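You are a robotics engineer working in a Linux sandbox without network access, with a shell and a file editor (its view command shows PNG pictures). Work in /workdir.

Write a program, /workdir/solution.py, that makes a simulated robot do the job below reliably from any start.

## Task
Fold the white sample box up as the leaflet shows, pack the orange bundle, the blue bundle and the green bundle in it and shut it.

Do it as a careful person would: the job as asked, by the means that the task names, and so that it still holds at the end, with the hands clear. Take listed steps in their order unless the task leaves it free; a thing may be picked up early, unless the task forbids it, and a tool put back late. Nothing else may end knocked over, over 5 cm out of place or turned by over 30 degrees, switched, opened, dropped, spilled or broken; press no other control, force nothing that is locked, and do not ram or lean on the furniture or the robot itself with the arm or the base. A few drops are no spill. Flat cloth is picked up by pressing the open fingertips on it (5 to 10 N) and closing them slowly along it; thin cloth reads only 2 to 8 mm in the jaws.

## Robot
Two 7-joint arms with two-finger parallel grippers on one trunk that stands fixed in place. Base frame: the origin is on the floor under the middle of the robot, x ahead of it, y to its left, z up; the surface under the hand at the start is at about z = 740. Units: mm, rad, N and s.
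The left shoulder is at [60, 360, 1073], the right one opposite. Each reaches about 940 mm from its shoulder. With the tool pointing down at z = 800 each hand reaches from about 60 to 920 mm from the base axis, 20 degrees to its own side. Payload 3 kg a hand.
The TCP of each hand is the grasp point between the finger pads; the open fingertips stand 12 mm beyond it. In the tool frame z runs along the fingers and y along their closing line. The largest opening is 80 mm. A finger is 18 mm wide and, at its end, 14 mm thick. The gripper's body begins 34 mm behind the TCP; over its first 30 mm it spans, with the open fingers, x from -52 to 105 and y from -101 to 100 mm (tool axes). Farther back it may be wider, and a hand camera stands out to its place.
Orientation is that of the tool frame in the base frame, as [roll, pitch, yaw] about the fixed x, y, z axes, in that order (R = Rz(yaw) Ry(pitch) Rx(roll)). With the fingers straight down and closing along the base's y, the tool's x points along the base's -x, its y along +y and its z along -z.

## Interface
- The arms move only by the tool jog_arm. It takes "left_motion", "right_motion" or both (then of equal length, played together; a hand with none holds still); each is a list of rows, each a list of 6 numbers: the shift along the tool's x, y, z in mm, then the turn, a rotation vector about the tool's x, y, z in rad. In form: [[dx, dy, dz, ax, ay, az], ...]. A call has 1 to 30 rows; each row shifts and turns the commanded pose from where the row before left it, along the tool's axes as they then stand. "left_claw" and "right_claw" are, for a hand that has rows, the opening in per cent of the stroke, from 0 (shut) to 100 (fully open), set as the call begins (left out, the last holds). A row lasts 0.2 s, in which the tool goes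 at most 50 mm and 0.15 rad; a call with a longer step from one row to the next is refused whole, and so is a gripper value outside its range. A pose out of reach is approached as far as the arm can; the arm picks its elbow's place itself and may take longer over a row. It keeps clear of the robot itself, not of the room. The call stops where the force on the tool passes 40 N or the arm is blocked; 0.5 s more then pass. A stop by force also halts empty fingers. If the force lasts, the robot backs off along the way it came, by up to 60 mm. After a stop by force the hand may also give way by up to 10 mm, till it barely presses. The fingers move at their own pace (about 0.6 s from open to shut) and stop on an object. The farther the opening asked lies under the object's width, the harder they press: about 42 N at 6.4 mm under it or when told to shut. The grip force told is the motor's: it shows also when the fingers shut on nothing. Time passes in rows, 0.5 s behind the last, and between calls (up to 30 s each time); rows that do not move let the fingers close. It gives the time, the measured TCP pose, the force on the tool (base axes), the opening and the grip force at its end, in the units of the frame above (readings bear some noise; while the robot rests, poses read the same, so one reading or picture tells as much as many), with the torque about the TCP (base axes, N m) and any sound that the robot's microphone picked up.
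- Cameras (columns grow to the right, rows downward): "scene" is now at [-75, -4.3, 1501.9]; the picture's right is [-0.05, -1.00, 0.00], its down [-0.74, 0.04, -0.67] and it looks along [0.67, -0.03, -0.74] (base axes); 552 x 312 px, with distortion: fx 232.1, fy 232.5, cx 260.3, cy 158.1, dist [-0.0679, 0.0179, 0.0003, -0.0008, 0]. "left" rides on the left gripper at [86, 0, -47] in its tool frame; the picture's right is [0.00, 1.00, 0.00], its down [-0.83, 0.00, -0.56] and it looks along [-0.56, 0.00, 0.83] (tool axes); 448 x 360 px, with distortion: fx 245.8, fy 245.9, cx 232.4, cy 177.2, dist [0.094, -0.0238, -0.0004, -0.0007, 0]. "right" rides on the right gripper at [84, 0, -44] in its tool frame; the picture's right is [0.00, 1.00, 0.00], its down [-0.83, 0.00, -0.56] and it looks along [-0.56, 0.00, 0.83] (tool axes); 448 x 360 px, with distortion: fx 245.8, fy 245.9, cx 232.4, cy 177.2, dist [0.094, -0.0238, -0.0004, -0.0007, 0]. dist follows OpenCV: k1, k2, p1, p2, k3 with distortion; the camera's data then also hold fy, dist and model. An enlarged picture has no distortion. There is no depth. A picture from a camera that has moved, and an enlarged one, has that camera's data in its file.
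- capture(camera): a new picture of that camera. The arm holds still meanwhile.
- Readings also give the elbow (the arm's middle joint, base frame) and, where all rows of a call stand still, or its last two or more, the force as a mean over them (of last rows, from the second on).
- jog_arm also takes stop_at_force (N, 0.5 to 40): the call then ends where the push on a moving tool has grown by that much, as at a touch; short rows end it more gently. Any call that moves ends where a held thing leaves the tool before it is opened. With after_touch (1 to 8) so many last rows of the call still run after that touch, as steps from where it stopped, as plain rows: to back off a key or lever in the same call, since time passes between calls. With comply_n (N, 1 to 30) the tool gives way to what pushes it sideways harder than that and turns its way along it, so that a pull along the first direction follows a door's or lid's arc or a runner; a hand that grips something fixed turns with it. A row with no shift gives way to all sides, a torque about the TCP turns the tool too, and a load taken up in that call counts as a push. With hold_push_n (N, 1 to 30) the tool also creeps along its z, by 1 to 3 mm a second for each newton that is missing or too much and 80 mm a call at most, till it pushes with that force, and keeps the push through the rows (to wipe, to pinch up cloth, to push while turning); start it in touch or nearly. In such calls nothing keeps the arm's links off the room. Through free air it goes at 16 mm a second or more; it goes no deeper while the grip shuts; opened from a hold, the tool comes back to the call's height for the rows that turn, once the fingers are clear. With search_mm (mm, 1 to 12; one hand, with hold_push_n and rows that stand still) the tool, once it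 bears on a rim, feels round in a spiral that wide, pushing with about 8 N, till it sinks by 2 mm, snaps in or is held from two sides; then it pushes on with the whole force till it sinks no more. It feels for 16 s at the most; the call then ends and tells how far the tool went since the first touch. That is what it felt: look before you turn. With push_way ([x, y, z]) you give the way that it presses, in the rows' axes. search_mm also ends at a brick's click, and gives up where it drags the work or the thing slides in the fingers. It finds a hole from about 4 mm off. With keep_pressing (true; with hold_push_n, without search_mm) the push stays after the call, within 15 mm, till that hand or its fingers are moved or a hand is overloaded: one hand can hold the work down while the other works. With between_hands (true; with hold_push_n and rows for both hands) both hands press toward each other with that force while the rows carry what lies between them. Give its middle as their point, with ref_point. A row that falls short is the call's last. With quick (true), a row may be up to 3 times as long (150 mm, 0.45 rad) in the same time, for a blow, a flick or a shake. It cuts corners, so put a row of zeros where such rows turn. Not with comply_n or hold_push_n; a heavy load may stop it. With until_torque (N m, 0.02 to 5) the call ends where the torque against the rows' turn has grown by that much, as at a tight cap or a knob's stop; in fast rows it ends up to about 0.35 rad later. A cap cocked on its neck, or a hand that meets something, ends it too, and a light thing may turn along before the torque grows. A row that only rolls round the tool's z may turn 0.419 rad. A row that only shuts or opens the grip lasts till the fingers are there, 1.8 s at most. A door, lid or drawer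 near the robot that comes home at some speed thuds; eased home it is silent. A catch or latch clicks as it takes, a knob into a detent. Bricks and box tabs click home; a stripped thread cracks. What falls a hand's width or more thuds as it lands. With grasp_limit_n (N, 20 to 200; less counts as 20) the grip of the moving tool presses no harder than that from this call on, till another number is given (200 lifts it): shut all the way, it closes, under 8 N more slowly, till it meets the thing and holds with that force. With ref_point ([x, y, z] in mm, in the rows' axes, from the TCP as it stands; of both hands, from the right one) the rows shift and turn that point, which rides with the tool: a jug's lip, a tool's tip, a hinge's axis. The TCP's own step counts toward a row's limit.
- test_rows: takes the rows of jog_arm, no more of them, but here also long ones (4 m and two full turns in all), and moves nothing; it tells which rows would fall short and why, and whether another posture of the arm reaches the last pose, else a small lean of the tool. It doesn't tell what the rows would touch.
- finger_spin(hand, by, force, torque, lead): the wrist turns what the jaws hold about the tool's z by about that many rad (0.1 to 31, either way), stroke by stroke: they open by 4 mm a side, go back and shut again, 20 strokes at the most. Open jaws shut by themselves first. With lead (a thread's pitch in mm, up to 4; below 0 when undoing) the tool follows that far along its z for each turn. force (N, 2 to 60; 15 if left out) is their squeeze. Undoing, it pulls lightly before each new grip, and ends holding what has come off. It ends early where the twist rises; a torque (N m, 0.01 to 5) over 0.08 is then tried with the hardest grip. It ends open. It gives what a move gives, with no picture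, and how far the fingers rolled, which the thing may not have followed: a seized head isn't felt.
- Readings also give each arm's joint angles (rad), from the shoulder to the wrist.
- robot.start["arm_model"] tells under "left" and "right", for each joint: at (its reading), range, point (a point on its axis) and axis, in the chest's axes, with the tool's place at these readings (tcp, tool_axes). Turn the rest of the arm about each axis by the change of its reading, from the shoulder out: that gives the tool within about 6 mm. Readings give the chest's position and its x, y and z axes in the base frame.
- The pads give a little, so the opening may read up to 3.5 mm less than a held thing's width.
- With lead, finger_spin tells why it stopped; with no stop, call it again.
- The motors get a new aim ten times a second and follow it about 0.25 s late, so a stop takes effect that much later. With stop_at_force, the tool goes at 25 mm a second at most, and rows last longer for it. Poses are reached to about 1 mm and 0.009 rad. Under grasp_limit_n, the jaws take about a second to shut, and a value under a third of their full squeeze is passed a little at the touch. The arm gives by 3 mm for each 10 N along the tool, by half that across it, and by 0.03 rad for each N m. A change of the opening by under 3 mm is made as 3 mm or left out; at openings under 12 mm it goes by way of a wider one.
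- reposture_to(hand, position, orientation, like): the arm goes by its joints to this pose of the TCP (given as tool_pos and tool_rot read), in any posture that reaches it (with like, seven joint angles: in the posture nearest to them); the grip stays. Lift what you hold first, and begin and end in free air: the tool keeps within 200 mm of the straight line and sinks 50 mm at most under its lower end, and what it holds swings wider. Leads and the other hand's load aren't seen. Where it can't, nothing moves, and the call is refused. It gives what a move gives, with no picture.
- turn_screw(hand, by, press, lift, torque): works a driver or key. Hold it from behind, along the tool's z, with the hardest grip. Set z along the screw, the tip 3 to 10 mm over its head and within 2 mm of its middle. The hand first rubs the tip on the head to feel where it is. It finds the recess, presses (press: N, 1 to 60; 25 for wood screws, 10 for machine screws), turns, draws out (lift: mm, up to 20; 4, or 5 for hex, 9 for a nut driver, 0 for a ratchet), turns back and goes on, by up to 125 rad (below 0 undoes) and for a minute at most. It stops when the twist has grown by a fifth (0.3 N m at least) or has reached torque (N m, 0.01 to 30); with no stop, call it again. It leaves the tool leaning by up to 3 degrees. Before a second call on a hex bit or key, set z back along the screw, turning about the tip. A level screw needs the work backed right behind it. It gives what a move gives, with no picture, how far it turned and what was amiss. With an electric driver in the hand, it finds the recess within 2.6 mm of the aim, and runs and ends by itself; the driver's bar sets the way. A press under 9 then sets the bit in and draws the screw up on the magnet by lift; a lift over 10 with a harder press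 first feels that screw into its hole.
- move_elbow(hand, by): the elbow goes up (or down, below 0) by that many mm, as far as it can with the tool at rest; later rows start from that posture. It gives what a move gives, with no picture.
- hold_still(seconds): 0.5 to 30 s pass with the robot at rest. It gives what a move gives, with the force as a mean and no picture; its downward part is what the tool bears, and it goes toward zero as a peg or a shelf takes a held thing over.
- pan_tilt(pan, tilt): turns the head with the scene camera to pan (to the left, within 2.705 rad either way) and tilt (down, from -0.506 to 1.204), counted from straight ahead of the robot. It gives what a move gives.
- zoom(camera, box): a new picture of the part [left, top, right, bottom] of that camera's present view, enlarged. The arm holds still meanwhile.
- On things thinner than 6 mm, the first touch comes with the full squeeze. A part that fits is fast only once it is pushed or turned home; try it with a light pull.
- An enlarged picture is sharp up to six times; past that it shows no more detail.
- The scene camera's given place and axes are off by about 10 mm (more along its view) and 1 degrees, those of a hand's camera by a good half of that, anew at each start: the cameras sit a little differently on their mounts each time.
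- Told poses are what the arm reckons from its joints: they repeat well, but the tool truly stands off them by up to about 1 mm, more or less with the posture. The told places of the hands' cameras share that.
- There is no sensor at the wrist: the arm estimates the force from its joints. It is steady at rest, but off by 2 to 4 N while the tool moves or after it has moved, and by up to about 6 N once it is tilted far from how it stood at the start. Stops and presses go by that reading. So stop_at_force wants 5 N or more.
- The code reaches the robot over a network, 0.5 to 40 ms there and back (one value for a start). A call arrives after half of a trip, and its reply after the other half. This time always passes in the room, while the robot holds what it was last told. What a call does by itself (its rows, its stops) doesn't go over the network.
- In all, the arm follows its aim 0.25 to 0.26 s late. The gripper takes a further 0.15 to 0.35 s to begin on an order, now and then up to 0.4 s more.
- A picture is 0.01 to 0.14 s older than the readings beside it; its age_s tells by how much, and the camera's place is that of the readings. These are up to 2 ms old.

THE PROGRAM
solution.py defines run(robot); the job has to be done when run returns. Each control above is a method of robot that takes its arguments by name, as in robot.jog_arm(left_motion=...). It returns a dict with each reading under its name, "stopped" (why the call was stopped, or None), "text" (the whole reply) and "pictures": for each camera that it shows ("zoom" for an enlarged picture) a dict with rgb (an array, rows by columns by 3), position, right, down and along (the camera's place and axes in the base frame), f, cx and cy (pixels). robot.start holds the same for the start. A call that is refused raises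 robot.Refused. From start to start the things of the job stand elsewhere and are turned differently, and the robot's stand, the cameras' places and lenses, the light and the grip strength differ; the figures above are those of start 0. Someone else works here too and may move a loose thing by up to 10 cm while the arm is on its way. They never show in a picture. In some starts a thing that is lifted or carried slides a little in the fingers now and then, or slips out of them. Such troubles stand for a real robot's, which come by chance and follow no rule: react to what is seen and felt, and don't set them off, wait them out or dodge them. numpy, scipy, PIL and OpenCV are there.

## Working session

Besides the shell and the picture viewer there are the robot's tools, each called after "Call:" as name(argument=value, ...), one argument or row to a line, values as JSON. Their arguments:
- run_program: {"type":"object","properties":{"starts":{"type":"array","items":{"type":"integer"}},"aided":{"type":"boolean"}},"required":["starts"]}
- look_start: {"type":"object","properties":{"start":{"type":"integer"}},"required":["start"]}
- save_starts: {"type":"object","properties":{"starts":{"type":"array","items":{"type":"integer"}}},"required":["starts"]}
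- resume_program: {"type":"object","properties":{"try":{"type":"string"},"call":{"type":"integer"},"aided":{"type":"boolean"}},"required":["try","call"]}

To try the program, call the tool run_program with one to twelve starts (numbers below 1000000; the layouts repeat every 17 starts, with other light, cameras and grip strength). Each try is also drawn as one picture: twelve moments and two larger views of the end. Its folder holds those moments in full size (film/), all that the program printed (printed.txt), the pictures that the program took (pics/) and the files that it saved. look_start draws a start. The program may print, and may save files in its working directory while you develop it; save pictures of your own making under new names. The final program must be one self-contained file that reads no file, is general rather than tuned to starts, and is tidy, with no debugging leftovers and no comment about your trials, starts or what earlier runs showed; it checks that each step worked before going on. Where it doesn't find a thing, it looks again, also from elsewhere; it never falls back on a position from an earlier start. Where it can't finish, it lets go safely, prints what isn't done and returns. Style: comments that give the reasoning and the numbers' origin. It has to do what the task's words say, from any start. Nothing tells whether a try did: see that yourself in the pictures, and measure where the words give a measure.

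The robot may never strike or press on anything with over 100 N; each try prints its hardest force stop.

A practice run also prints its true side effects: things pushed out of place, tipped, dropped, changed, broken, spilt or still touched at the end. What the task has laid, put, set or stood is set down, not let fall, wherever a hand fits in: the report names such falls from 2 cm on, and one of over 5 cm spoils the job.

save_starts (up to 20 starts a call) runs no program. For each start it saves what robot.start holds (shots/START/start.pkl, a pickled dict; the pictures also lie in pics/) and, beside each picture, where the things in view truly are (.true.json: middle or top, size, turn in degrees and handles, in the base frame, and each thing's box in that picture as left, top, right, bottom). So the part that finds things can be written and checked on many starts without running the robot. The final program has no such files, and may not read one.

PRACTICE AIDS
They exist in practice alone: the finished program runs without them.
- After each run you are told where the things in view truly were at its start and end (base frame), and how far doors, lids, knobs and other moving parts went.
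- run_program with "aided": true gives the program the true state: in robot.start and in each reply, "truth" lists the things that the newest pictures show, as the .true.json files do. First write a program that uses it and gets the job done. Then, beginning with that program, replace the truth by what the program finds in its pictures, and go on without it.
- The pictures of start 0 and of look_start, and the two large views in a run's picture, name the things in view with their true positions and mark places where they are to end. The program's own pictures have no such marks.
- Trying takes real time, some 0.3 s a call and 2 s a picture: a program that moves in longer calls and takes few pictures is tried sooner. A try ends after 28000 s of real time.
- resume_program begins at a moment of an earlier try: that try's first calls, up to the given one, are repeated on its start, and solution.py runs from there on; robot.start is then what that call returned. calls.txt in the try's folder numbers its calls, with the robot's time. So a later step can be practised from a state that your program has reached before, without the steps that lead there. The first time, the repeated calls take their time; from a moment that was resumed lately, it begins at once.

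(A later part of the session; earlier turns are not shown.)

```bash
cd /workdir && cat src/p4.py | head -520
```

```text
# ---------------------------------------------------------------- the job

COLOURS = ("orange", "blue", "green")
# The middle of a wing's straight edge.
WING_U = 187
WING_ROOM = [TRAY_ROOM, *(finger_patch(side, WING_U, WING_V) for side in NAME)]
# A crease keeps 0.59 of the angle that it was held at for 8 s, and stays wherever it is
# left up to 8 degrees short of that.
HOLD_SECONDS = 8
# Fingertips this high above a bundle's underside pass over the flat card beside it.  At the
# greater height the hand's body passes over a side, and the pads still have 6 mm of the bundle.
GRIP_Z, HIGH_GRIP = 5, 9.5
# A carried bundle's underside: 15 mm above the walls, or 8 mm above another bundle.
HIGH, LOW = 72, 24
# The stack's place: the middle between the inner wall with the tuck and the back ears.
STACK_U = 3
# An opening that holds the card with half of the full squeeze.
PINCH = 1.5
# The height of the folded front wall's top, which is also that of the shut lid.
WALL_TOP = 58.5
LID_PANELS = ["back wall", "lid", "tuck", ("wing", 1), ("wing", -1)]
# Where back wall and lid come to rest when they are let go on the way up: first the wall's
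# crease yields, then the lid's, and at last the tuck or the wings hold both.
LID_STATES = [*((wall, wall / 8) for wall in range(0, 45, 3)), *itertools.product((45, 48), range(6, 58, 2)),
              *itertools.product((84, 88), range(60, 94, 2))]


def on_tuck(wall, lid, tuck, radius, out=0):
    """For these three folds, the (u, z) of a point that far along the tuck and outside it."""
    angle = wall + lid + tuck
    return (vec(FLOOR_U, HALF) + WALL * heading(wall) + (TUCK_U - LID_U) * heading(wall + lid)
            + radius * heading(angle) + out * heading(angle - 90))


class Eyes:
    """Knows where the box, the mat and the bundles are."""

    def __init__(self, robot):
        self.arms = Arms(robot)
        self.fix = dict.fromkeys(("scene", "left", "right"), np.zeros(6))
        self.scene = self.box = self.mat = self.mat_half = self.white = None
        self.folds, self.bundles, self.packed = {}, {}, []

    def picture(self, camera):
        return View(self.arms.call("capture", camera=camera)["pictures"][camera], self.fix[camera])

    def zoom(self, pose, u0, u1, half_width, heights=(0,)):
        """An enlarged scene picture of a block that is given in the frame of pose."""
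        pixels = self.scene.project(place(pose, list(itertools.product((u0, u1), (-half_width, half_width), heights))))
        size = vec(*self.scene.white.shape[::-1])
        middle = (pixels.min(0) + pixels.max(0)) / 2
        half = np.clip(np.ptp(pixels, axis=0) / 2, size / 12, size / 2)
        middle = np.clip(middle, half, size - half)
        part = np.r_[middle - half, middle + half].round().astype(int).tolist()
        return View(self.arms.call("zoom", camera="scene", box=part)["pictures"]["zoom"], self.fix["scene"])

    def zoom_on_box(self, names=PANELS):
        u, v = np.concatenate([PANELS[name][3] for name in names]).T
        return self.zoom(self.box, u.min() - 15, u.max() + 15, np.abs(v).max() + 15, (0, 60))

    def hand_picture(self, hand, over, axes):
        self.arms.fly({hand: [(over, axes)]}, {hand: 80}, still=2)
        return self.picture(NAME[hand])

    def wide_views(self):
        """Ever other looks at the whole mat: from the head, then from each hand."""
        self.arms.home()
        yield self.zoom(self.mat, -150, MAT_DEPTH + 20, self.mat_half + 70)
        for hand in NAME:
            view = self.hand_picture(hand, place(self.mat, (120, hand * 150, 330)), DOWN)
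            self.arms.home()
            yield view

    def survey(self):
        """Find the flat blank, set the cameras right on it, then find the mat and the bundles."""
        for pan in (None, None, 0.0, 0.35, -0.35):
            self.arms.home()
            if pan is not None:
                self.arms.call("pan_tilt", pan=pan, tilt=0.83)
            self.scene = self.picture("scene")
            # The windows are wide because the camera is not yet set right.
            self.box, share = find_box(self.scene, {}, vec(620, 0), 400, np.arange(0.0, 360, 3), (8, 6, 5))
            if share > 0.5 and self.calibrated() and self.found_mat():
                return self.look_at_bundles()
        raise Trouble("the flat box is not to be seen on its mat")

    def calibrated(self):
        shots = []
        middle = place(self.box, MIDDLE)
        for hand in NAME:
            # Two places far apart for each of two turns of the hand: the shifts show how
            # the camera is turned, the turns show how it is shifted.
            for ahead, aside, height, axes in ((140, 130, 250, across(hand)), (-170, 130, 230, across(hand)),
                                               (-130, 190, 300, DOWN), (-130, -130, 230, DOWN)):
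                over = middle + vec(ahead, hand * aside, height)
                over[:2] = min(over[0], 730), hand * max(hand * over[1], -120)
                shots.append((NAME[hand], self.hand_picture(hand, over, axes)))
            self.arms.home()
        shots.append(("scene", self.zoom_on_box()))
        pose, fix, share = calibrate(shots, self.box)
        if share > 0.6:
            self.box, self.fix = pose, fix
            self.scene.correct(fix["scene"])
        return share > 0.6

    def found_mat(self):
        view = self.zoom((*place(self.box, MIDDLE)[:2], 0), -330, 400, 480)
        card = place(self.box, [[(u, v, 2 * HALF) for u in range(-100, 201, 20) for v in range(-100, 101, 20)]])
        self.white = np.median(view.sample(view.rgb, view.project(card))[0], 0)
        self.mat, self.mat_half = find_mat(view, self.white, place(self.box, MIDDLE)) or (None, None)
        return self.mat is not None

    def look_at_box(self, unsure=()):
        """With the hands away, find the box again by all its panels but the unsure ones."""
        views = self.wide_views()
        for _ in range(4):
            self.box, share = self.refind_box(self.zoom_on_box(), unsure)
            if share > 0.45:
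                return
            for view in itertools.islice(views, 1):
                self.box, _ = find_box(view, self.folds, place(self.mat, (150, 0, 0)), 300, np.arange(0.0, 360, 3))
        raise Trouble("the box is not to be seen")

    def refind_box(self, view, unsure=()):
        """The box's pose, where it was unless it fits clearly better elsewhere, and the fit."""
        here = fit_box(view, self.folds, self.box, unsure=unsure)
        if here[1] > 0.7:
            return here
        elsewhere = find_box(view, self.folds, self.box, 120, self.box[2] + np.arange(-30, 31, 3))[0]
        elsewhere = fit_box(view, self.folds, elsewhere, unsure=unsure)
        return elsewhere if elsewhere[1] > here[1] + 0.1 else here

    def confirm_box(self):
        """With the hands over it and hiding much of it, make sure nobody has moved the box."""
        pose, share = self.refind_box(self.zoom_on_box(), ["tuck"])
        moved = np.abs(wrap(pose - self.box) * [1, 1, 2]).max() if share > 0.3 else 0
        # Such a look is good to 2 mm, and a hand that is already there may be 8 mm out.
        if moved > 2.5:
            self.box = pose
        if moved > 8:
            raise Trouble("the box has been moved")

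    def close_views(self, names):
        """Ever other looks at some of the box's panels: from the head, then from each hand."""
        yield self.zoom_on_box([*names, "floor"])
        u, v, _ = np.concatenate([corners(self.folds, name) for name in names]).mean(0)
        for hand in NAME:
            view = self.hand_picture(hand, place(self.box, (u, v / 2, 240)) + vec(-70, hand * 50, 0), DOWN)
            self.arms.home()
            yield view

    def measure(self, *choices):
        """Measure folds (see fit_folds), note those of the clearest look and tell its clearness."""
        names = [name for group, _ in choices for name in group]
        looks = []
        for view in self.close_views(names):
            for pose in (self.box, fit_box(view, self.folds, self.box, unsure=names)[0]):
                looks.append(fit_folds(view, pose, self.folds, *choices))
            self.folds, clearness = max(looks, key=lambda look: look[1])
            if clearness > CLEAR:
                break
        return clearness

    def bundle_near(self, colour, pose, reach=20):
        """A close look at a bundle that should lie level at pose; None if it doesn't."""
        view = self.zoom(pose, -125 - reach, 125 + reach, 30 + reach, (BUNDLE[2],))
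        found, share = find_bundle(view, colour, self.white, pose, reach, pose[2] + np.arange(-8, 9, 2), pose[3])
        # In the hand, its body hides a third of the bundle.
        return found if share > 0.35 else None

    def others(self, colour, height=0):
        """What the other bundles claim, of those that reach above that height."""
        return [(pose, [BUNDLE_PATCH]) for name, pose in self.bundles.items()
                if name != colour and pose[3] + BUNDLE[2] > height]

    def on_something(self, colour, pose):
        """Whether a bundle at pose overlaps the box or another bundle by more than a few mm."""
        claims = [(self.box, footprint(self.folds)), *self.others(colour)]
        return gap(place(pose, BUNDLE_POINTS * [1, 0.7, 1]), claims) == 0

    def look_at_bundles(self):
        """Find the bundles that are still to be packed."""
        missing = [colour for colour in COLOURS if colour not in self.packed]
        middle = place(self.mat, (200, 0, 0))
        for view in self.wide_views():
            for colour in list(missing):
                pose, share = find_bundle(view, colour, self.white, middle, 420, np.arange(0.0, 360, 4))
                if share < 0.45 or self.on_something(colour, pose):
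                    over = vec(min(pose[0] - 90, 700), pose[1], TABLE + 240)
                    near_view = self.hand_picture(side_of(pose), over, DOWN)
                    pose, share = find_bundle_astray(near_view, colour, self.white, pose)
                    self.arms.home()
                elif (close := self.bundle_near(colour, pose)) is not None:
                    pose = close
                if share > 0.45:
                    self.bundles[colour] = pose
                    missing.remove(colour)
            if not missing:
                return
        raise Trouble(f"the {missing[0]} bundle is not to be seen")


class Job(Eyes):
    """Does the steps of the leaflet, and packs the bundles before the lid is raised."""

    def at(self, u, v, z, axes, point=TIP * Z, box=None):
        """The pose that puts a point of the tool at a place; place and axes in the box frame."""
        box = self.box if box is None else box
        axes = turn(Z, box[2]) @ axes
        return place(box, (u, v, z)) - axes @ point, axes

    def go(self, hand, *poses, jaws=None, **options):
        return self.arms.move({hand: list(poses)}, None if jaws is None else {hand: jaws}, **options)

    def attempt(self, action, done, what):
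        """Do a step until a look shows that it has worked, three times at the most."""
        for _ in range(3):
            try:
                action()
            except Trouble as trouble:
                print(f"While trying to {what}: {trouble}")
                self.arms.let_go()
            self.arms.home()
            if done():
                return
        raise Trouble(f"could not {what}")

    @property
    def facing(self):
        """+1 while the lid lies away from the robot, -1 while it lies toward it."""
        return 1 if cos(self.box[2]) > 0 else -1

    @property
    def near_hand(self):
        return side_of(place(self.box, MIDDLE))

    def hold_down(self, hand, u, v, axes, force, z=2 * HALF):
        """Pin the card with the fingertips, for as long as this hand is left alone."""
        # The last rows are short, as card on a table is hard.
        self.go(hand, *(self.at(u, v, z + above, axes) for above in (15, 7, 3.5, 2, 0.8, -0.4, -1.7, -3)))
        # Begun in the air, the press would overshoot; 3 mm too deep is some 10 N.
        self.go(hand, self.arms.aim[hand], still=3, hold_push_n=force, keep_pressing=True,
                push_way=(-Z @ self.arms.aim[hand][1]).tolist())
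        if abs(self.arms.lag(hand)[2] - 3) > 4:
            raise Trouble("the holding fingers did not come down on the card")

    def lift_edge(self, hand, finger, length, bite, clearance):
        """Raise a flat flap to 60 degrees; finger(out, z) is the pose that has the working face
        of the finger that far from the crease and its tip that high.

        Nothing gets under a flap, so the finger leans on its cut edge, aiming bite too far,
        and takes it up by friction.  The tip passes clearance above the table.
        """
        def beside(z):
            return finger(length + 6, z)

        # An edge of 3 mm can't be met without feeling for the table first.
        if self.go(hand, beside(3), stop_at_force=9):
            raise Trouble("the fingers met something beside the flap")
        self.go(hand, beside(-2.5), step=0.9, still=1)
        low = (self.arms.pose(hand)[0] - beside(0)[0])[2] + clearance
        self.go(hand, beside(3))
        self.arms.aim[hand] = self.arms.pose(hand)
        self.go(hand, beside(low))
        self.go(hand, finger(length - bite, low), step=3.5, still=1)
        self.go(hand, *(finger((length - bite) * cos(angle), low + (length - 4) * sin(angle))
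                        for angle in (2, 5, 9, 14, 20, 27, 34, 42)))
        # The flap now stays at 20 degrees, and its edge can be taken 12 mm up the finger,
        # where it won't slip off.
        self.go(hand, beside(25), beside(low + 2), step=12)
        self.go(hand, *(finger((length - 5) * cos(angle), low + max(length * sin(angle) - 12, 2))
                        for angle in range(15, 61, 5)), step=5)

    # ------------------------------------------------------------ making room

    def clear(self, claims):
        """Move every bundle that lies in the way of the claims to a free place on the mat."""
        for _ in range(6):
            self.look_at_bundles()
            moves = self.ways_out(claims)
            if not moves:
                return
            try:
                self.move_bundle(*moves[0])
            except Trouble as trouble:
                print(f"While making room: {trouble}")
                self.arms.let_go()
        raise Trouble("could not get the bundles out of the way")

    def ways_out(self, claims):
        """For each bundle in the way of the claims: its colour, a hand and the nearest free pose."""
        spots = place(self.mat, [(a, b, 0) for a in np.arange(90, MAT_DEPTH - 125, 12)
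                                 for b in np.arange(10 - self.mat_half, self.mat_half - 9, 6)])
        bundles, moves = dict(self.bundles), []
        for colour, pose in self.bundles.items():
            in_the_way = gap(place(pose, BUNDLE_POINTS), claims) <= 2 or self.on_something(colour, pose)
            if colour in self.packed or not in_the_way:
                continue
            hand = side_of(pose[:2] - place(self.box, MIDDLE)[:2])
            others = [other for name, other in bundles.items() if name != colour]
            free = spots[reaches(hand, spots)]
            for points, taken in ((BUNDLE_POINTS, [(self.box, [*footprint(self.folds), TRAY_ROOM]), *claims]),
                                  (BUNDLE_POINTS, [(other, [BUNDLE_PATCH, GRIP_PATCH]) for other in others]),
                                  (GRIP_POINTS, [(other, [BUNDLE_PATCH]) for other in others])):
                free = free[gap(free[:, None] + points, taken) > np.full(len(free), 6)]
            if not len(free):
                raise Trouble(f"there is no free place for the {colour} bundle")
            spot = min(free, key=lambda spot: np.linalg.norm(spot[:2] - pose[:2]))
            bundles[colour] = lying(spot, pose[2] + wrap(-pose[2], 180))
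            moves.append((colour, hand, bundles[colour]))
        return moves

    def descend(self, hand, pose, **options):
        """Go down to pose with care, and tell how far above it a touch has ended that."""
        self.go(hand, pose, stop_at_force=9, **options)
        return (self.arms.pose(hand)[0] - pose[0])[2]

    def way_in(self, colour, hand):
        """Where along a bundle, as near its middle as may be, the fingers have room to come
        down, and how much.  If something lies alongside all of it, that is beyond an end."""
        pose, options = self.bundles[colour], []
        # A bundle that has come down on the box may have pushed a flap out of its place.
        enough = 1 if pose[3] < 8 else 15
        for along in (-125, *range(-102, 103, 6), 125):
            points = place(pose, GRIP_POINTS + (along, 0, GRIP_Z))
            tips = points[:, 2].mean() - TABLE
            # A wall meets the finger at its root, which is 9 mm thicker.
            room = min(gap(points, self.others(colour, tips)),
                       gap(points, [(self.box, footprint(self.folds, tips))]) - 9)
            options.append((reaches(hand, points.mean(0)), min(room, enough) - abs(along) / 200, along, room))
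        return max(options)[2:]

    def move_bundle(self, colour, hand, goal):
        """Take a bundle and lay it at goal, either end first."""
        def holding(pose, along):
            axes = turn(Z, pose[2]) @ turn(Y, pose[4])
            return (place(pose, (along, 0, BUNDLE[2] / 2)) + (grip + TIP - BUNDLE[2] / 2) * axes[:, 2],
                    axes @ turn(Z, wrist(hand, start) - start[2]) @ DOWN)

        def lowest_tips(pose):
            """The hand's body, 46 mm above the tips, has to clear the walls."""
            return 12 if gap(place(pose, BODY_POINTS + at * X), [(self.box, [TRAY_PATCH])]) < 5 else 0

        def over(pose, height):
            return holding(lying(pose, pose[2], height), at)

        start = self.bundles[colour]
        entry, room = self.way_in(colour, hand)
        at = np.clip(entry, -102, 102)
        goal = lying(goal, start[2] + wrist(hand, goal) - wrist(hand, start), goal[3])
        grip = np.clip(lowest_tips(start) - start[3], GRIP_Z, HIGH_GRIP)
        swept = np.concatenate([place(pose, BUNDLE_POINTS) for pose in np.linspace(start, goal, 12)])
        carry = HIGH if gap(swept, [(self.box, [RAISED_PATCH])]) == 0 else LOW
        grasp = holding(start, at)
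        lifted = shifted(grasp, max(carry - start[3] + 111 * abs(sin(start[4])), 10) * Z)
        self.take(colour, hand, holding(start, entry), grasp, BUNDLE[1] + 7 + np.clip(room, 0, 10))
        try:
            self.go(hand, lifted, over(goal, carry), step=40, carrying=True)
            if goal[3]:
                goal = self.aimed_anew(colour, goal)
                self.go(hand, over(goal, carry), carrying=True)
            if self.descend(hand, over(goal, max(goal[3], lowest_tips(goal) - grip)), carrying=True) > 12:
                raise Trouble(f"the {colour} bundle came down on something")
        except Trouble:
            # A bundle that is still in the jaws is laid back where it came from.
            if abs(self.arms.reading(hand, "opening") - BUNDLE[1]) < 4:
                here = self.arms.aim[hand]
                self.go(hand, shifted(here, (lifted[0] - here[0]) * Z), lifted, carrying=True)
                self.descend(hand, grasp, carrying=True)
            raise
        finally:
            self.arms.grip(hand, BUNDLE[1] + 9, grasp_limit_n=200)
            self.arms.back_off(hand, 100 * Z)

    def take(self, colour, hand, entry, grasp, opening):
        """Come down at entry, go on to grasp, which pushes aside what lies too close, and grip."""
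        self.arms.fly({hand: [shifted(entry, 90 * Z), shifted(entry, 30 * Z)]}, {hand: opening})
        if self.descend(hand, entry) > 3:
            raise Trouble(f"the fingers met something on the way down to the {colour} bundle")
        self.go(hand, grasp, step=5)
        if abs(self.arms.grip(hand, 0, grasp_limit_n=25) - BUNDLE[1]) > 4:
            raise Trouble(f"the {colour} bundle is not between the jaws")

    def aimed_anew(self, colour, goal):
        """A bundle may have been shifted before the jaws shut, or have slid in them since.  With
        it held over goal, tell where the grip has to go instead."""
        self.confirm_box()
        held = self.bundle_near(colour, lying(goal, goal[2], HIGH), 100)
        if held is None:
            raise Trouble(f"the {colour} bundle is not to be seen in the hand")
        along = heading(goal[2])
        return lying(goal[:2] - along * ((held - goal)[:2] @ along), *goal[2:4])

    # ------------------------------------------------------------ sliding the box

    @property
    def working_x(self):
        """At x = 526 the arms reach the tuck.  The front crease has to stay on the table and
        the front flaps' last 30 mm beyond its edge."""
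        table_edge = self.mat[0] - MAT_MARGIN
        return np.clip(526, table_edge + 82, table_edge + 145)

    def in_place(self, half_width):
        """Whether the box is near enough to a working pose, and within half_width of the middle."""
        return np.abs(wrap(self.box - (self.working_x, 0, 0)) / (15, half_width, 8)).max() < 1

    def working_pose(self, patches):
        """Where to put the box, and what it claims on the way: square to the table, with the front
        flaps over its edge so that a finger gets under them, and with the bundles off the patches
        if that can be."""
        points = np.array([place(pose, BUNDLE_POINTS) for pose in self.bundles.values()])
        options = []
        # The flaps stay on the mat, and the far hand has to reach the lid.
        leeway = self.mat_half - 200
        for y in np.arange(max(self.mat[1] - leeway, -120), min(self.mat[1] + leeway, 120), 5):
            goal = vec(self.working_x, y, 0)
            claims = [(pose, footprint(self.folds)) for pose in slide_path(self.box, goal)] + [(goal, patches)]
            gaps = gap(points, claims)
            merit = np.minimum(gaps, 15).sum() - 100 * np.sum(gaps < 2) - 0.02 * abs(abs(y) - 50)
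            options.append((merit, goal, claims))
        for _, goal, claims in sorted(options, key=lambda option: -option[0]):
            with contextlib.suppress(Trouble):
                self.ways_out(claims)
                return goal, claims
        raise Trouble("there is no room to slide the box into place")

    def slide(self, side, goal):
        """Pinch a raised side, which also stands it upright, and take the box to goal."""
        angle = wrap(goal[2] - self.box[2])
        # For a long turn the near hand has to reach both sides, and its wrist turns further
        # one way than the other.
        hand = side if abs(angle) < 45 else self.near_hand
        axes = DOWN if hand * angle > -60 else turn(Z, 180) @ DOWN
        top = side * (FLOOR_V + WALL * cos(self.folds["side", side]) / 2)
        self.arms.fly({hand: [self.at(0, top, 110, axes), self.at(0, top, 70, axes)]}, {hand: 36})
        self.confirm_box()
        self.go(hand, self.at(0, top, 25, axes), self.at(0, side * FLOOR_V, 25, axes))
        self.arms.grip(hand, PINCH)
        self.go(hand, *(self.at(0, side * FLOOR_V, 25, axes, box=pose) for pose in slide_path(self.box, goal)), step=15)
        self.box, self.folds["side", side] = goal, 90
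        self.arms.grip(hand, 24)
        self.arms.back_off(hand, 85 * Z)

    def arrange(self, side, patches):
        """Make room for the box and take it by this side to a working pose."""
        self.look_at_bundles()
        goal, claims = self.working_pose(patches)
        self.clear(claims)
        self.bring(side, goal)

    def make_ready(self, patches, unsure=()):
        """Clear patches of the box's frame, and take the box back if it has been moved far."""
        self.clear([(self.box, patches)])
        self.look_at_box(unsure)
        if not self.in_place(135) and not self.packed:
            self.arrange(self.near_hand, WING_ROOM + patches)

    def bring(self, side, goal):
        def done():
            self.look_at_box()
            return np.abs(wrap(self.box - goal) / [8, 8, 4]).max() < 1

        self.attempt(lambda: self.slide(side, goal), done, "slide the box into place")

    # ------------------------------------------------------------ folding

    def lift_flap(self, side, u, crease, edge, holder, top):
        """Fold a side or a wing over to the angle top with the back of the shut fingers."""
        hand, flip = side * self.facing, turn(Z, 90 - 90 * self.facing)
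        holder_axes, length = flip @ across(-hand), edge - crease

        def finger(out, z):
            return self.at(u, side * (crease + out), z, flip @ DOWN, vec(0, -hand * FINGER, TIP))

        def on_face(angle, radius=length - 12):
            return finger(*(radius * heading(angle) + HALF * heading(angle - 90) + (0, HALF)))

        self.arms.fly({-hand: [self.at(*holder, z, holder_axes) for z in (90, 25)],
                       hand: [finger(length + 6, z) for z in (90, 25)]}, {-hand: 70, hand: 0})
        self.hold_down(-hand, *holder, holder_axes, 30)
        self.confirm_box()
        # 5 mm too far gives 10 N on the edge, three times what the crease asks.  Tips that
        # slide sideways on the mat judder, so they stay above it.
        self.lift_edge(hand, finger, length, 5, 1)
        arc = [on_face(angle) for angle in np.linspace(90, top, 7)]
        self.go(hand, *arc, step=10)
        self.arms.wait(HOLD_SECONDS)
        self.go(hand, *arc[::-1], finger(22, length - 8), finger(22, 90), step=12)
        self.arms.back_off(-hand, 85 * Z)

    def fold_side(self, side):
        name, ears = ("side", side), [("ear", side, end) for end in (1, -1)]

        def action():
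            self.clear([(self.box, [finger_patch(side, 0, SIDE_V)])])
            self.look_at_box()
            # With the arm's give, 159 degrees come to 155, of which the crease keeps 91.
            self.lift_flap(side, 0, FLOOR_V, SIDE_V, (0, -side * 80), 159)

        def done():
            # On the way over, the ears meet the card and stay bent outward.
            self.folds.update({name: 90, **dict.fromkeys(ears, -30)})
            self.look_at_box([name, *ears])
            self.measure(([name], np.arange(0, 101, 2)), (ears, (0, -30)))
            self.folds.update(dict.fromkeys(ears, -30 if self.folds[name] > 80 else 0))
            return self.folds[name] > 84

        self.attempt(action, done, "fold a side up")

    def fold_sides(self):
        points = np.concatenate([place(pose, BUNDLE_POINTS) for pose in self.bundles.values()])
        first = max(NAME, key=lambda side: gap(points, [(self.box, [finger_patch(side, 0, SIDE_V)])]))
        self.fold_side(first)
        self.arrange(first, [TRAY_ROOM, finger_patch(-first, 0, SIDE_V)])
        self.fold_side(-first)

    def on_ear(self, side, end, angle, above=0, point=TIP * Z):
        """The pose that has a point of the tool on an ear, with the jaws closing across it."""
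```

```bash
cd /workdir && sed -n 520,940p src/p4.py
```

```text
        """The pose that has a point of the tool on an ear, with the jaws closing across it."""
        up, inside = vec(0, side * cos(89), sin(89)), vec(0, -side * sin(89), cos(89))
        way = end * cos(angle) * X + sin(angle) * inside
        spot = vec(end * EAR_U, side * FLOOR_V, HALF) + (28 + above) * up + 44 * way
        return self.at(*spot, np.column_stack([-way, np.cross(up, way), -up]), point)

    def turn_ears(self, side, ends):
        """Fold ears in with the jaws as a loose fork.

        The fork twists an ear about its crease; a plain push would tip the side over instead.
        """
        def fork(end, angle, above=0):
            return self.on_ear(side, end, angle, above)

        holder = (178, -side * 60)
        self.arms.fly({-side: [self.at(*holder, 90, across(-side))], side: [self.at(0, side * 150, 110, across(side))]},
                      {-side: 56, side: 40})
        self.hold_down(-side, *holder, across(-side), 20)
        self.confirm_box()
        for end in ends:
            # The wrist turns no further out than this; the open fork still takes the ear in.
            start = max(self.folds["ear", side, end], -25)
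            self.go(side, fork(end, start, 55), fork(end, start), jaws=40)
            self.arms.grip(side, 6)
            # With the fork's play, 152 degrees come to 147, of which the crease keeps 86.
            self.go(side, *(fork(end, angle) for angle in (*np.arange(start + 7.5, 152, 7.5), 152)))
            self.arms.wait(5)
            self.go(side, *(fork(end, angle) for angle in np.linspace(152, 85, 10)[1:]))
            self.arms.grip(side, 24)
            self.go(side, fork(end, 85, 55))
            self.folds["ear", side, end] = 85
        self.arms.back_off(-side, 90 * Z)

    def fold_ears(self):
        def ends_out(side):
            return [end for end in (-1, 1) if self.folds["ear", side, end] < 76]

        def done(side):
            ears = [("ear", side, end) for end in (-1, 1)]
            self.look_at_box([("side", side), *ears])
            self.measure(([("side", side)], np.arange(78, 95, 2)), (ears, np.arange(77, 94, 4)))
            for ear in ears:
                self.measure(([ear], np.arange(-50, 120, 2)))
            return not ends_out(side)

        for side in NAME:
            self.attempt(lambda: self.turn_ears(side, ends_out(side)), lambda: done(side), "fold the ears in")
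        # The sides have sagged outward by now, which lifts the ears into the inner wall's way.
        self.bring(1, self.box)
        self.arrange(-1, WING_ROOM)

    def roll_front(self):
        """Raise the front wall, roll the inner wall over the ears and press its tabs home."""
        # Leaning back this far, the near hand's wrist would come too close to its shoulder.
        hand, opening = -self.near_hand, 40

        def back(u, z, up=0, opening=opening):
            return self.at(u, 70 * hand, z, across(hand, 45), on_finger(hand, opening / 2 + FINGER, up))

        def under(angle, bend, opening=0):
            """The far finger's back under the flap's end, with its upper creases bent by bend."""
            way = heading(180 - angle - bend)
            end = (vec(-FLOOR_U, HALF) + 52.9 * heading(180 - angle) + 7 * heading(180 - angle - bend / 2)
                   + 53.4 * way + HALF * heading(270 - angle - bend))
            return back(*end, 12, opening) if angle + bend < 45 else back(*(end - 12 * way), 0, opening)

        def pad(u, z, lean, opening, up=0):
            """The near finger's pad on the outside of the front wall."""
            return self.at(u, 70 * hand, z + up, across(hand, lean), on_finger(hand, -opening / 2, up))

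        def rolled(z, lean, opening):
            return pad(-63.2, z, lean, opening, 15.5)

        # First break the lowest crease alone: it bears the most while the flap is long.
        # The robot's own stand leaves no more room than this behind the flap.
        before = shifted(under(-4, 0), -19 * turn(Z, self.box[2])[:, 0])
        holder_way = [self.at(66, -v * hand, z, across(-hand)) for v, z in ((200, 150), (25, 90), (25, 25))]
        own_way = [self.at(-30, 120 * hand, 130, across(hand)), shifted(before, 110 * Z), shifted(before, 60 * Z)]
        self.arms.fly({-hand: holder_way, hand: own_way}, {-hand: 80, hand: 0})
        self.hold_down(-hand, 66, -25 * hand, across(-hand), 25)
        self.confirm_box()
        self.go(hand, before)
        rise = ((-4, 0), (3, 3), (10, 7), (20, 9), (32, 9), (45, 9), (60, 9), (75, 9))
        self.go(hand, *(under(*state) for state in rise), step=8)
        self.go(hand, under(60, 6), under(45, 3), under(28, 0), under(28, 0, opening), step=12)
        self.arms.grip(hand, opening)
        # The holder makes way; the far finger then curls the flap over and down inside while
        # the near one comes to rest against the wall.
        self.arms.back_off(-hand, 25 * Z)
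        self.hold_down(-hand, 115, -25 * hand, across(-hand), 20)
        curl = ((-138, 64), (-108, 89), (-70, 97), (-52, 96), (-39, 91), (-25, 78))
        self.go(hand, *(back(u, z) for u, z in curl), step=8)
        for z, lean in ((38, 35), (32, 30), (26, 30), (20, 30)):
            self.go(hand, pad(-65, z, lean, opening), step=8)
        self.go(hand, pad(-63.4, 18, 15, 34), jaws=34, step=3, swing=3.5)
        self.go(hand, pad(-63.4, 17, 0, 30), jaws=30, step=3, swing=3.5)
        self.go(hand, rolled(18, -12, 30), step=3, swing=3.5)
        # The jaws shut by 8 mm at a time and the hand follows, or the near pad would push the box
        # along.  Rocking the pinch back lifts the tabs over the floor, till the walls lie together.
        for lean in (-12, -12, -8, -4, 0, -6, 0, -6, 0, -6, 0):
            opening = self.arms.reading(hand, "opening")
            self.go(hand, rolled(16, lean, max(opening - 4, 9)), jaws=opening - 8 if opening > 20 else 0,
                    step=1.5, swing=2, still=3)
            if lean == 0 and self.arms.reading(hand, "opening") < 11:
                break
        # Rocking it forward drags them down into their slots.
        for lean in (-8, -16, -24):
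            self.go(hand, rolled(16, lean, self.arms.reading(hand, "opening")), step=1, swing=2, still=1)
        self.arms.grip(hand, 36)
        self.arms.aim[hand] = self.arms.pose(hand)
        self.go(hand, rolled(20, 0, 30), rolled(100, 0, 30))
        self.arms.back_off(-hand, 90 * Z)

    def fold_front(self):
        flaps = {"front wall": 90, "wall top": 82, "inner wall": 98, ("ear", 1, -1): 90, ("ear", -1, -1): 90}

        def action():
            self.make_ready([TRAY_PATCH], unsure)
            unsure.extend(flaps)
            self.roll_front()

        def done():
            # Each of the two tabs clicks as it goes home.
            locked = self.arms.heard.count("click") >= 2
            if locked:
                self.folds.update(flaps)
                unsure.clear()
            self.look_at_box(unsure)
            return locked

        self.arms.heard, unsure = "", []
        self.attempt(action, done, "lock the front wall")

    def wing_stands(self, side):
        """A wing has to lean in a little to pass inside the side when the lid comes down."""
        name = ("wing", side)
        self.folds[name] = 95
        self.look_at_box([name])
        self.measure(([name], np.arange(0, 112, 1.5)))
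        return self.folds[name] > 90

    def fold_wing(self, side):
        def action():
            self.make_ready([finger_patch(side, WING_U, WING_V)])
            # Of 165 degrees the crease keeps 96.
            self.lift_flap(side, WING_U, LID_V, WING_V, (170, -side * 70), 165)

        self.attempt(action, lambda: self.wing_stands(side), "fold a wing of the lid")

    def lift_tuck(self):
        """Fold the tuck like a wing, but only so far that it springs back to about 50 degrees:
        that spring against the inner wall is all that keeps the lid shut."""
        hand, length = self.near_hand, END_U - TUCK_U

        def finger(out, z):
            # The far finger's pad does the work, which keeps the hand's body off what stands
            # behind the mat.  The lean lifts the near finger over the lid.
            return self.at(TUCK_U + out, 58 * hand, z, across(hand, -3), on_finger(hand, 40))

        def on_face(angle):
            return finger(*(35 * heading(angle) + HALF * heading(angle - 90) + (0, HALF)))

        # Tilted away, the holder can stand nearly in line with the push, so the box doesn't turn.
        holder, tilted = (118, -12 * hand), across(-hand, 0, 18)
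        self.arms.fly({-hand: [self.at(*holder, z, tilted) for z in (100, 25)],
                       hand: [finger(length + 6, z) for z in (80, 25)]}, {-hand: 80, hand: 80})
        self.hold_down(-hand, *holder, tilted, 30, 5)
        self.confirm_box()
        # This crease is twice as long as a side's; 10 mm too far gives 19 N on its edge.  A
        # push toward the robot bends the arm upward, so the tip has to start on the mat.
        self.lift_edge(hand, finger, length, 10, -0.6)
        self.go(hand, on_face(85), on_face(96), step=10)
        self.arms.wait(1)
        self.go(hand, on_face(80), finger(45, 25), finger(45, 80), step=10)
        self.arms.back_off(-hand, 85 * Z)

    def fold_lid_flaps(self):
        for side in NAME:
            self.fold_wing(side)

        def action():
            self.make_ready([(TUCK_U, END_U + 40, -100, 100)], ["tuck"])
            self.lift_tuck()

        def done():
            self.folds["tuck"] = 50
            self.look_at_box(["tuck"])
            # Round 50 degrees the tuck's edge moves along the line of sight, so the picture
            # only tells that from a tuck that has slipped off early.
            self.measure((["tuck"], [*range(0, 25, 3), 50]))
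            return self.folds["tuck"] == 50

        self.attempt(action, done, "fold the tuck")

    # ------------------------------------------------------------ packing

    def pack_one(self, colour, level):
        def stack(way=90):
            return lying(place(self.box, (STACK_U, 0, 0)), self.box[2] + way, level)

        def action():
            set_down.append(False)
            self.look_at_bundles()
            self.look_at_box()
            self.move_bundle(colour, side_of(self.bundles[colour][:2] - self.box[:2]), stack())
            set_down[-1] = True

        def done():
            # Even if it has fallen into place, a bundle is taken up once more and set down.
            if set_down == [False]:
                return False
            self.look_at_box()
            for way in (90, -90):
                pose = self.bundle_near(colour, stack(way))
                # The tuck has to pass before the stack, and the wings beside it with 5 mm to spare.
                if pose is not None and np.all(np.abs(wrap(pose - stack(way)))[:3] < (9, 4.5, 4)):
                    self.bundles[colour] = pose
                    return True
            return False

        set_down = []
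        self.attempt(action, done, f"pack the {colour} bundle")
        self.packed.append(colour)

    def pack(self):
        for index, colour in enumerate(COLOURS):
            self.pack_one(colour, 2 * HALF + index * BUNDLE[2])

    # ------------------------------------------------------------ shutting

    def push_ear(self, side):
        """Push a back ear in with the shut fingers, as far as the stack behind it allows."""
        def behind(angle, above=6):
            return self.on_ear(side, 1, angle, above, vec(0, -side * (FINGER + HALF), TIP))

        start = max(self.folds["ear", side, 1] - 20, -25)
        self.arms.fly({side: [behind(start, 80), behind(start, 30)]}, {side: 0})
        if self.descend(side, behind(start)) > 3:
            raise Trouble("the fingers came down on the ear")
        self.go(side, *(behind(angle) for angle in np.linspace(start, 122, 12)))
        self.arms.wait(HOLD_SECONDS)
        self.go(side, *(behind(angle) for angle in (110, 95, 80, 70)), behind(70, 80))

    def mend_flaps(self):
        """A bundle may have bent a wing or a back ear outward.  The lid would jam on either."""
        for side in NAME:
            if not self.wing_stands(side):
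                self.fold_wing(side)
            for _ in range(2):
                self.measure(([("ear", side, 1)], np.arange(-20, 96, 2)))
                if self.folds["ear", side, 1] > 80:
                    break
                self.push_ear(side)
                self.arms.home()
                self.look_at_box([("ear", side, 1)])

    def beside_box(self, hand):
        """Where a hand is clear of the lid's swing and of the other arm."""
        return self.at(40, hand * 270, 200, across(hand))

    def raise_lid(self, hand):
        """Pinch the tuck and lead the lid up and over with it, until it slopes by 55 degrees."""
        wall_now, lid_now = self.folds["back wall"], self.folds["lid"]

        def pinch(wall, lid, tuck, radius=17):
            # The wrist can lean the hand back to just short of level.
            tuck = min(tuck, 177 - wall - lid)
            u, z = on_tuck(wall, lid, tuck, radius)
            return self.at(u, hand * 88, z, across(hand, wall + lid + tuck - 90))

        # The back wall's crease has to give first, so the other two are kept within their
        # springy range (18 degrees) until the wall stands.
        course = [(3, 3, 85), (7, 7, 78), (12, 10, 72), (18, 12, 66), (26, 12, 60), (34, 12, 55), (42, 12, 50),
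                  (50, 12, 48), (58, 12, 46), (66, 12, 45), (74, 12, 44), (81, 13, 43), (87, 15, 42), (87, 22, 40)]
        # Once the lid is 22 degrees past upright, the pinching hand is about to meet the holder.
        course = [(wall, max(lid, lid_now), tuck) for wall, lid, tuck in course if wall_now < wall <= 112 - lid_now]
        start = wall_now, lid_now, min(90, course[0][2] + 5)
        # The holder stands on the front wall's top, leaning away from the coming lid.
        leaning = turn(Y, -25) @ DOWN
        self.arms.fly({-hand: [self.at(-59, -hand * 88, z, leaning) for z in (120, 80)],
                       hand: [pinch(*start, radius) for radius in (90, 60)]}, {-hand: 32, hand: 80})
        self.hold_down(-hand, -59, -hand * 88, leaning, 20, WALL_TOP)
        self.confirm_box()
        self.go(hand, pinch(*start))
        if self.arms.grip(hand, 0) < HALF:
            raise Trouble("the tuck is not between the jaws")
        self.go(hand, *(pinch(*state) for state in course), step=12, carrying=True)
        self.arms.back_off(-hand, 30 * Z)
        self.arms.fly({-hand: [self.at(-80, -hand * 200, 130, leaning), self.beside_box(-hand)]}, {-hand: 62})
        # A wall that jams tips the box up, and leading the lid on would then push it off the
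        # table.  The pinching arm hides half of the tray.
        self.folds.update(zip(LID_PANELS, course[-1]))
        if fit_box(self.zoom_on_box(), self.folds, self.box, unsure=LID_PANELS)[1] < 0.2:
            raise Trouble("the box did not stay flat on the table")
        onward = [pinch(87, lid, 35) for lid in (30, 38, 46) if lid > lid_now]
        self.go(hand, *onward, pinch(87, 55, 35), step=8, carrying=True)
        self.folds.update({"back wall": 87, "lid": 55})

    def tuck_in(self, hand):
        """The other hand lowers the lid while this one bends the tuck in behind the front wall."""
        lid_now = self.folds["lid"]

        def straddle(lid, aside=20, back=0):
            """One finger behind the back wall, which would lean out, and one on the lid."""
            behind, way = vec(64, 41), heading(lid + 90)
            crease = vec(FLOOR_U, HALF + WALL) + HALF * heading(lid) - behind
            span = crease + (np.sqrt((crease @ way) ** 2 - crease @ crease + 62 ** 2) - crease @ way) * way
            u, z = behind + span / 2 + back * heading(78)
            return self.at(u, -hand * aside, z, across(-hand, -np.degrees(np.arctan2(span[1], -span[0])), 15))

        def push(lid, tuck, out=0):
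            u, z = on_tuck(90, lid, tuck, 29, HALF + out)
            return self.at(u, hand * 25, z, across(hand, 10, 15), on_finger(hand, 12.5, 1))

        way_on = [straddle(lid_now, 200, 60), straddle(lid_now, back=50), straddle(lid_now, back=15)]
        self.arms.fly({-hand: way_on}, {-hand: 62})
        self.go(-hand, straddle(lid_now), step=5)
        self.arms.grip(hand, 36)
        self.arms.back_off(hand, -70 * self.arms.aim[hand][1][:, 2])
        way_round = [self.at(-130, hand * 60, 160, across(hand, 40)), push(lid_now, 30, 25), push(lid_now, 30, 8)]
        self.arms.fly({hand: way_round}, {hand: 0})
        # At 96 degrees the tuck's edge just grazes the wall as it comes down.  The arms' give
        # takes 10 from the aim, so 114 leaves it 6 mm of room.
        self.go(hand, *(push(lid_now, tuck) for tuck in np.linspace(38, 103, 10)), step=5)
        for lid, tuck in ((60, 114), (64, 114), (67, 110), (70, 101)):
            self.arms.move({hand: [push(max(lid, lid_now), tuck)], -hand: [straddle(max(lid, lid_now))]}, step=5)
        self.go(-hand, straddle(76), step=3, swing=3)
        # The lid's own spring holds the hand 4 mm back, a tuck that stands on the wall twice that.
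        if self.arms.lag(-hand)[2] > 7:
            raise Trouble("the tuck has come down on the front wall")
        self.go(hand, *(self.at(-85, hand * 25, z, across(hand, 10, 15)) for z in (80, 115)), step=10)
        self.go(-hand, straddle(84), step=3, swing=3)
        self.arms.wait(3)
        self.arms.fly({-hand: [straddle(84, back=60), self.beside_box(-hand)]})

    def press_lid(self, hand):
        """Press the lid's front down flush and let its crease settle."""
        def over(z):
            return self.at(-30, hand * 25, z, across(hand, 10, 15))

        self.arms.fly({hand: [over(115), over(85)]}, {hand: 0})
        # Tilted and leaning, the fingers' corner is some 5 mm lower than their middle.
        self.go(hand, over(72), over(WALL_TOP + 3.5), step=3)
        self.arms.wait(HOLD_SECONDS)
        self.go(hand, over(70), step=5)
        self.arms.back_off(hand, 60 * Z)

    def close_lid(self):
        """Take the lid on from wherever it stands."""
        hand = self.near_hand
        if self.folds["back wall"] < 10:
            self.mend_flaps()
        if self.folds["back wall"] < 75 or self.folds["lid"] < 50:
            self.raise_lid(hand)
        if self.folds["lid"] < 76:
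            self.tuck_in(hand)
        self.press_lid(hand)

    def centre_box(self):
        """Take the box by its front wall to where both arms have room for the lid."""
        hand = self.near_hand
        goal = vec(self.working_x, 40 * hand, 0)

        def on_wall(z, box=None):
            return self.at(-57, 0, z, across(hand), box=box)

        self.arms.fly({hand: [on_wall(120), on_wall(75)]}, {hand: 22})
        self.confirm_box()
        if self.go(hand, on_wall(40), stop_at_force=9):
            raise Trouble("the fingers did not pass round the front wall")
        self.arms.grip(hand, 0, grasp_limit_n=20)
        self.go(hand, on_wall(40, goal), step=12)
        self.box = goal
        self.arms.grip(hand, 22, grasp_limit_n=200)
        self.arms.back_off(hand, 70 * Z)

    def shut(self):
        def centred():
            self.look_at_box()
            return self.in_place(65)

        def done():
            self.folds.update({"back wall": 87.5, "lid": 92, "tuck": 88})
            self.look_at_box(LID_PANELS)
            view = self.zoom_on_box(["floor"])
            self.folds, clearness = fit_folds(view, self.box, self.folds, (["lid"], range(70, 96)))
            # A lid that is nearly down shows its printed frame plainly; else it has sprung open.
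            if clearness < 0.5:
                wings = [("wing", side) for side in NAME]
                clearness = self.measure((["back wall", "lid"], LID_STATES), (["tuck"], (48, 56)), (wings, [96]))
            if clearness < 0.25:
                raise Trouble("the lid is not to be seen")
            # Level is 180 degrees, and the picture tells it to within 2.
            return self.folds["back wall"] + self.folds["lid"] > 175

        if not centred():
            self.attempt(self.centre_box, centred, "slide the box to the middle")
        self.folds.update({"back wall": 0, "lid": 0})
        self.attempt(self.close_lid, done, "shut the lid")


def run(robot):
    job = Job(robot)
    steps = [("find the box and the bundles", job.survey), ("fold the sides up", job.fold_sides),
             ("fold the ears in", job.fold_ears), ("fold and lock the front wall", job.fold_front),
             ("fold the lid's wings and tuck", job.fold_lid_flaps), ("pack the bundles", job.pack),
             ("shut the lid", job.shut)]
    for index, (_, step) in enumerate(steps):
        try:
            step()
        except Trouble as trouble:
            job.arms.let_go()
            with contextlib.suppress(Trouble):
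                job.arms.home()
            print(f"Stopped: {trouble}. Not done: {'; '.join(what for what, _ in steps[index:])}.")
            return
    print("The box is folded, packed and shut.")
```

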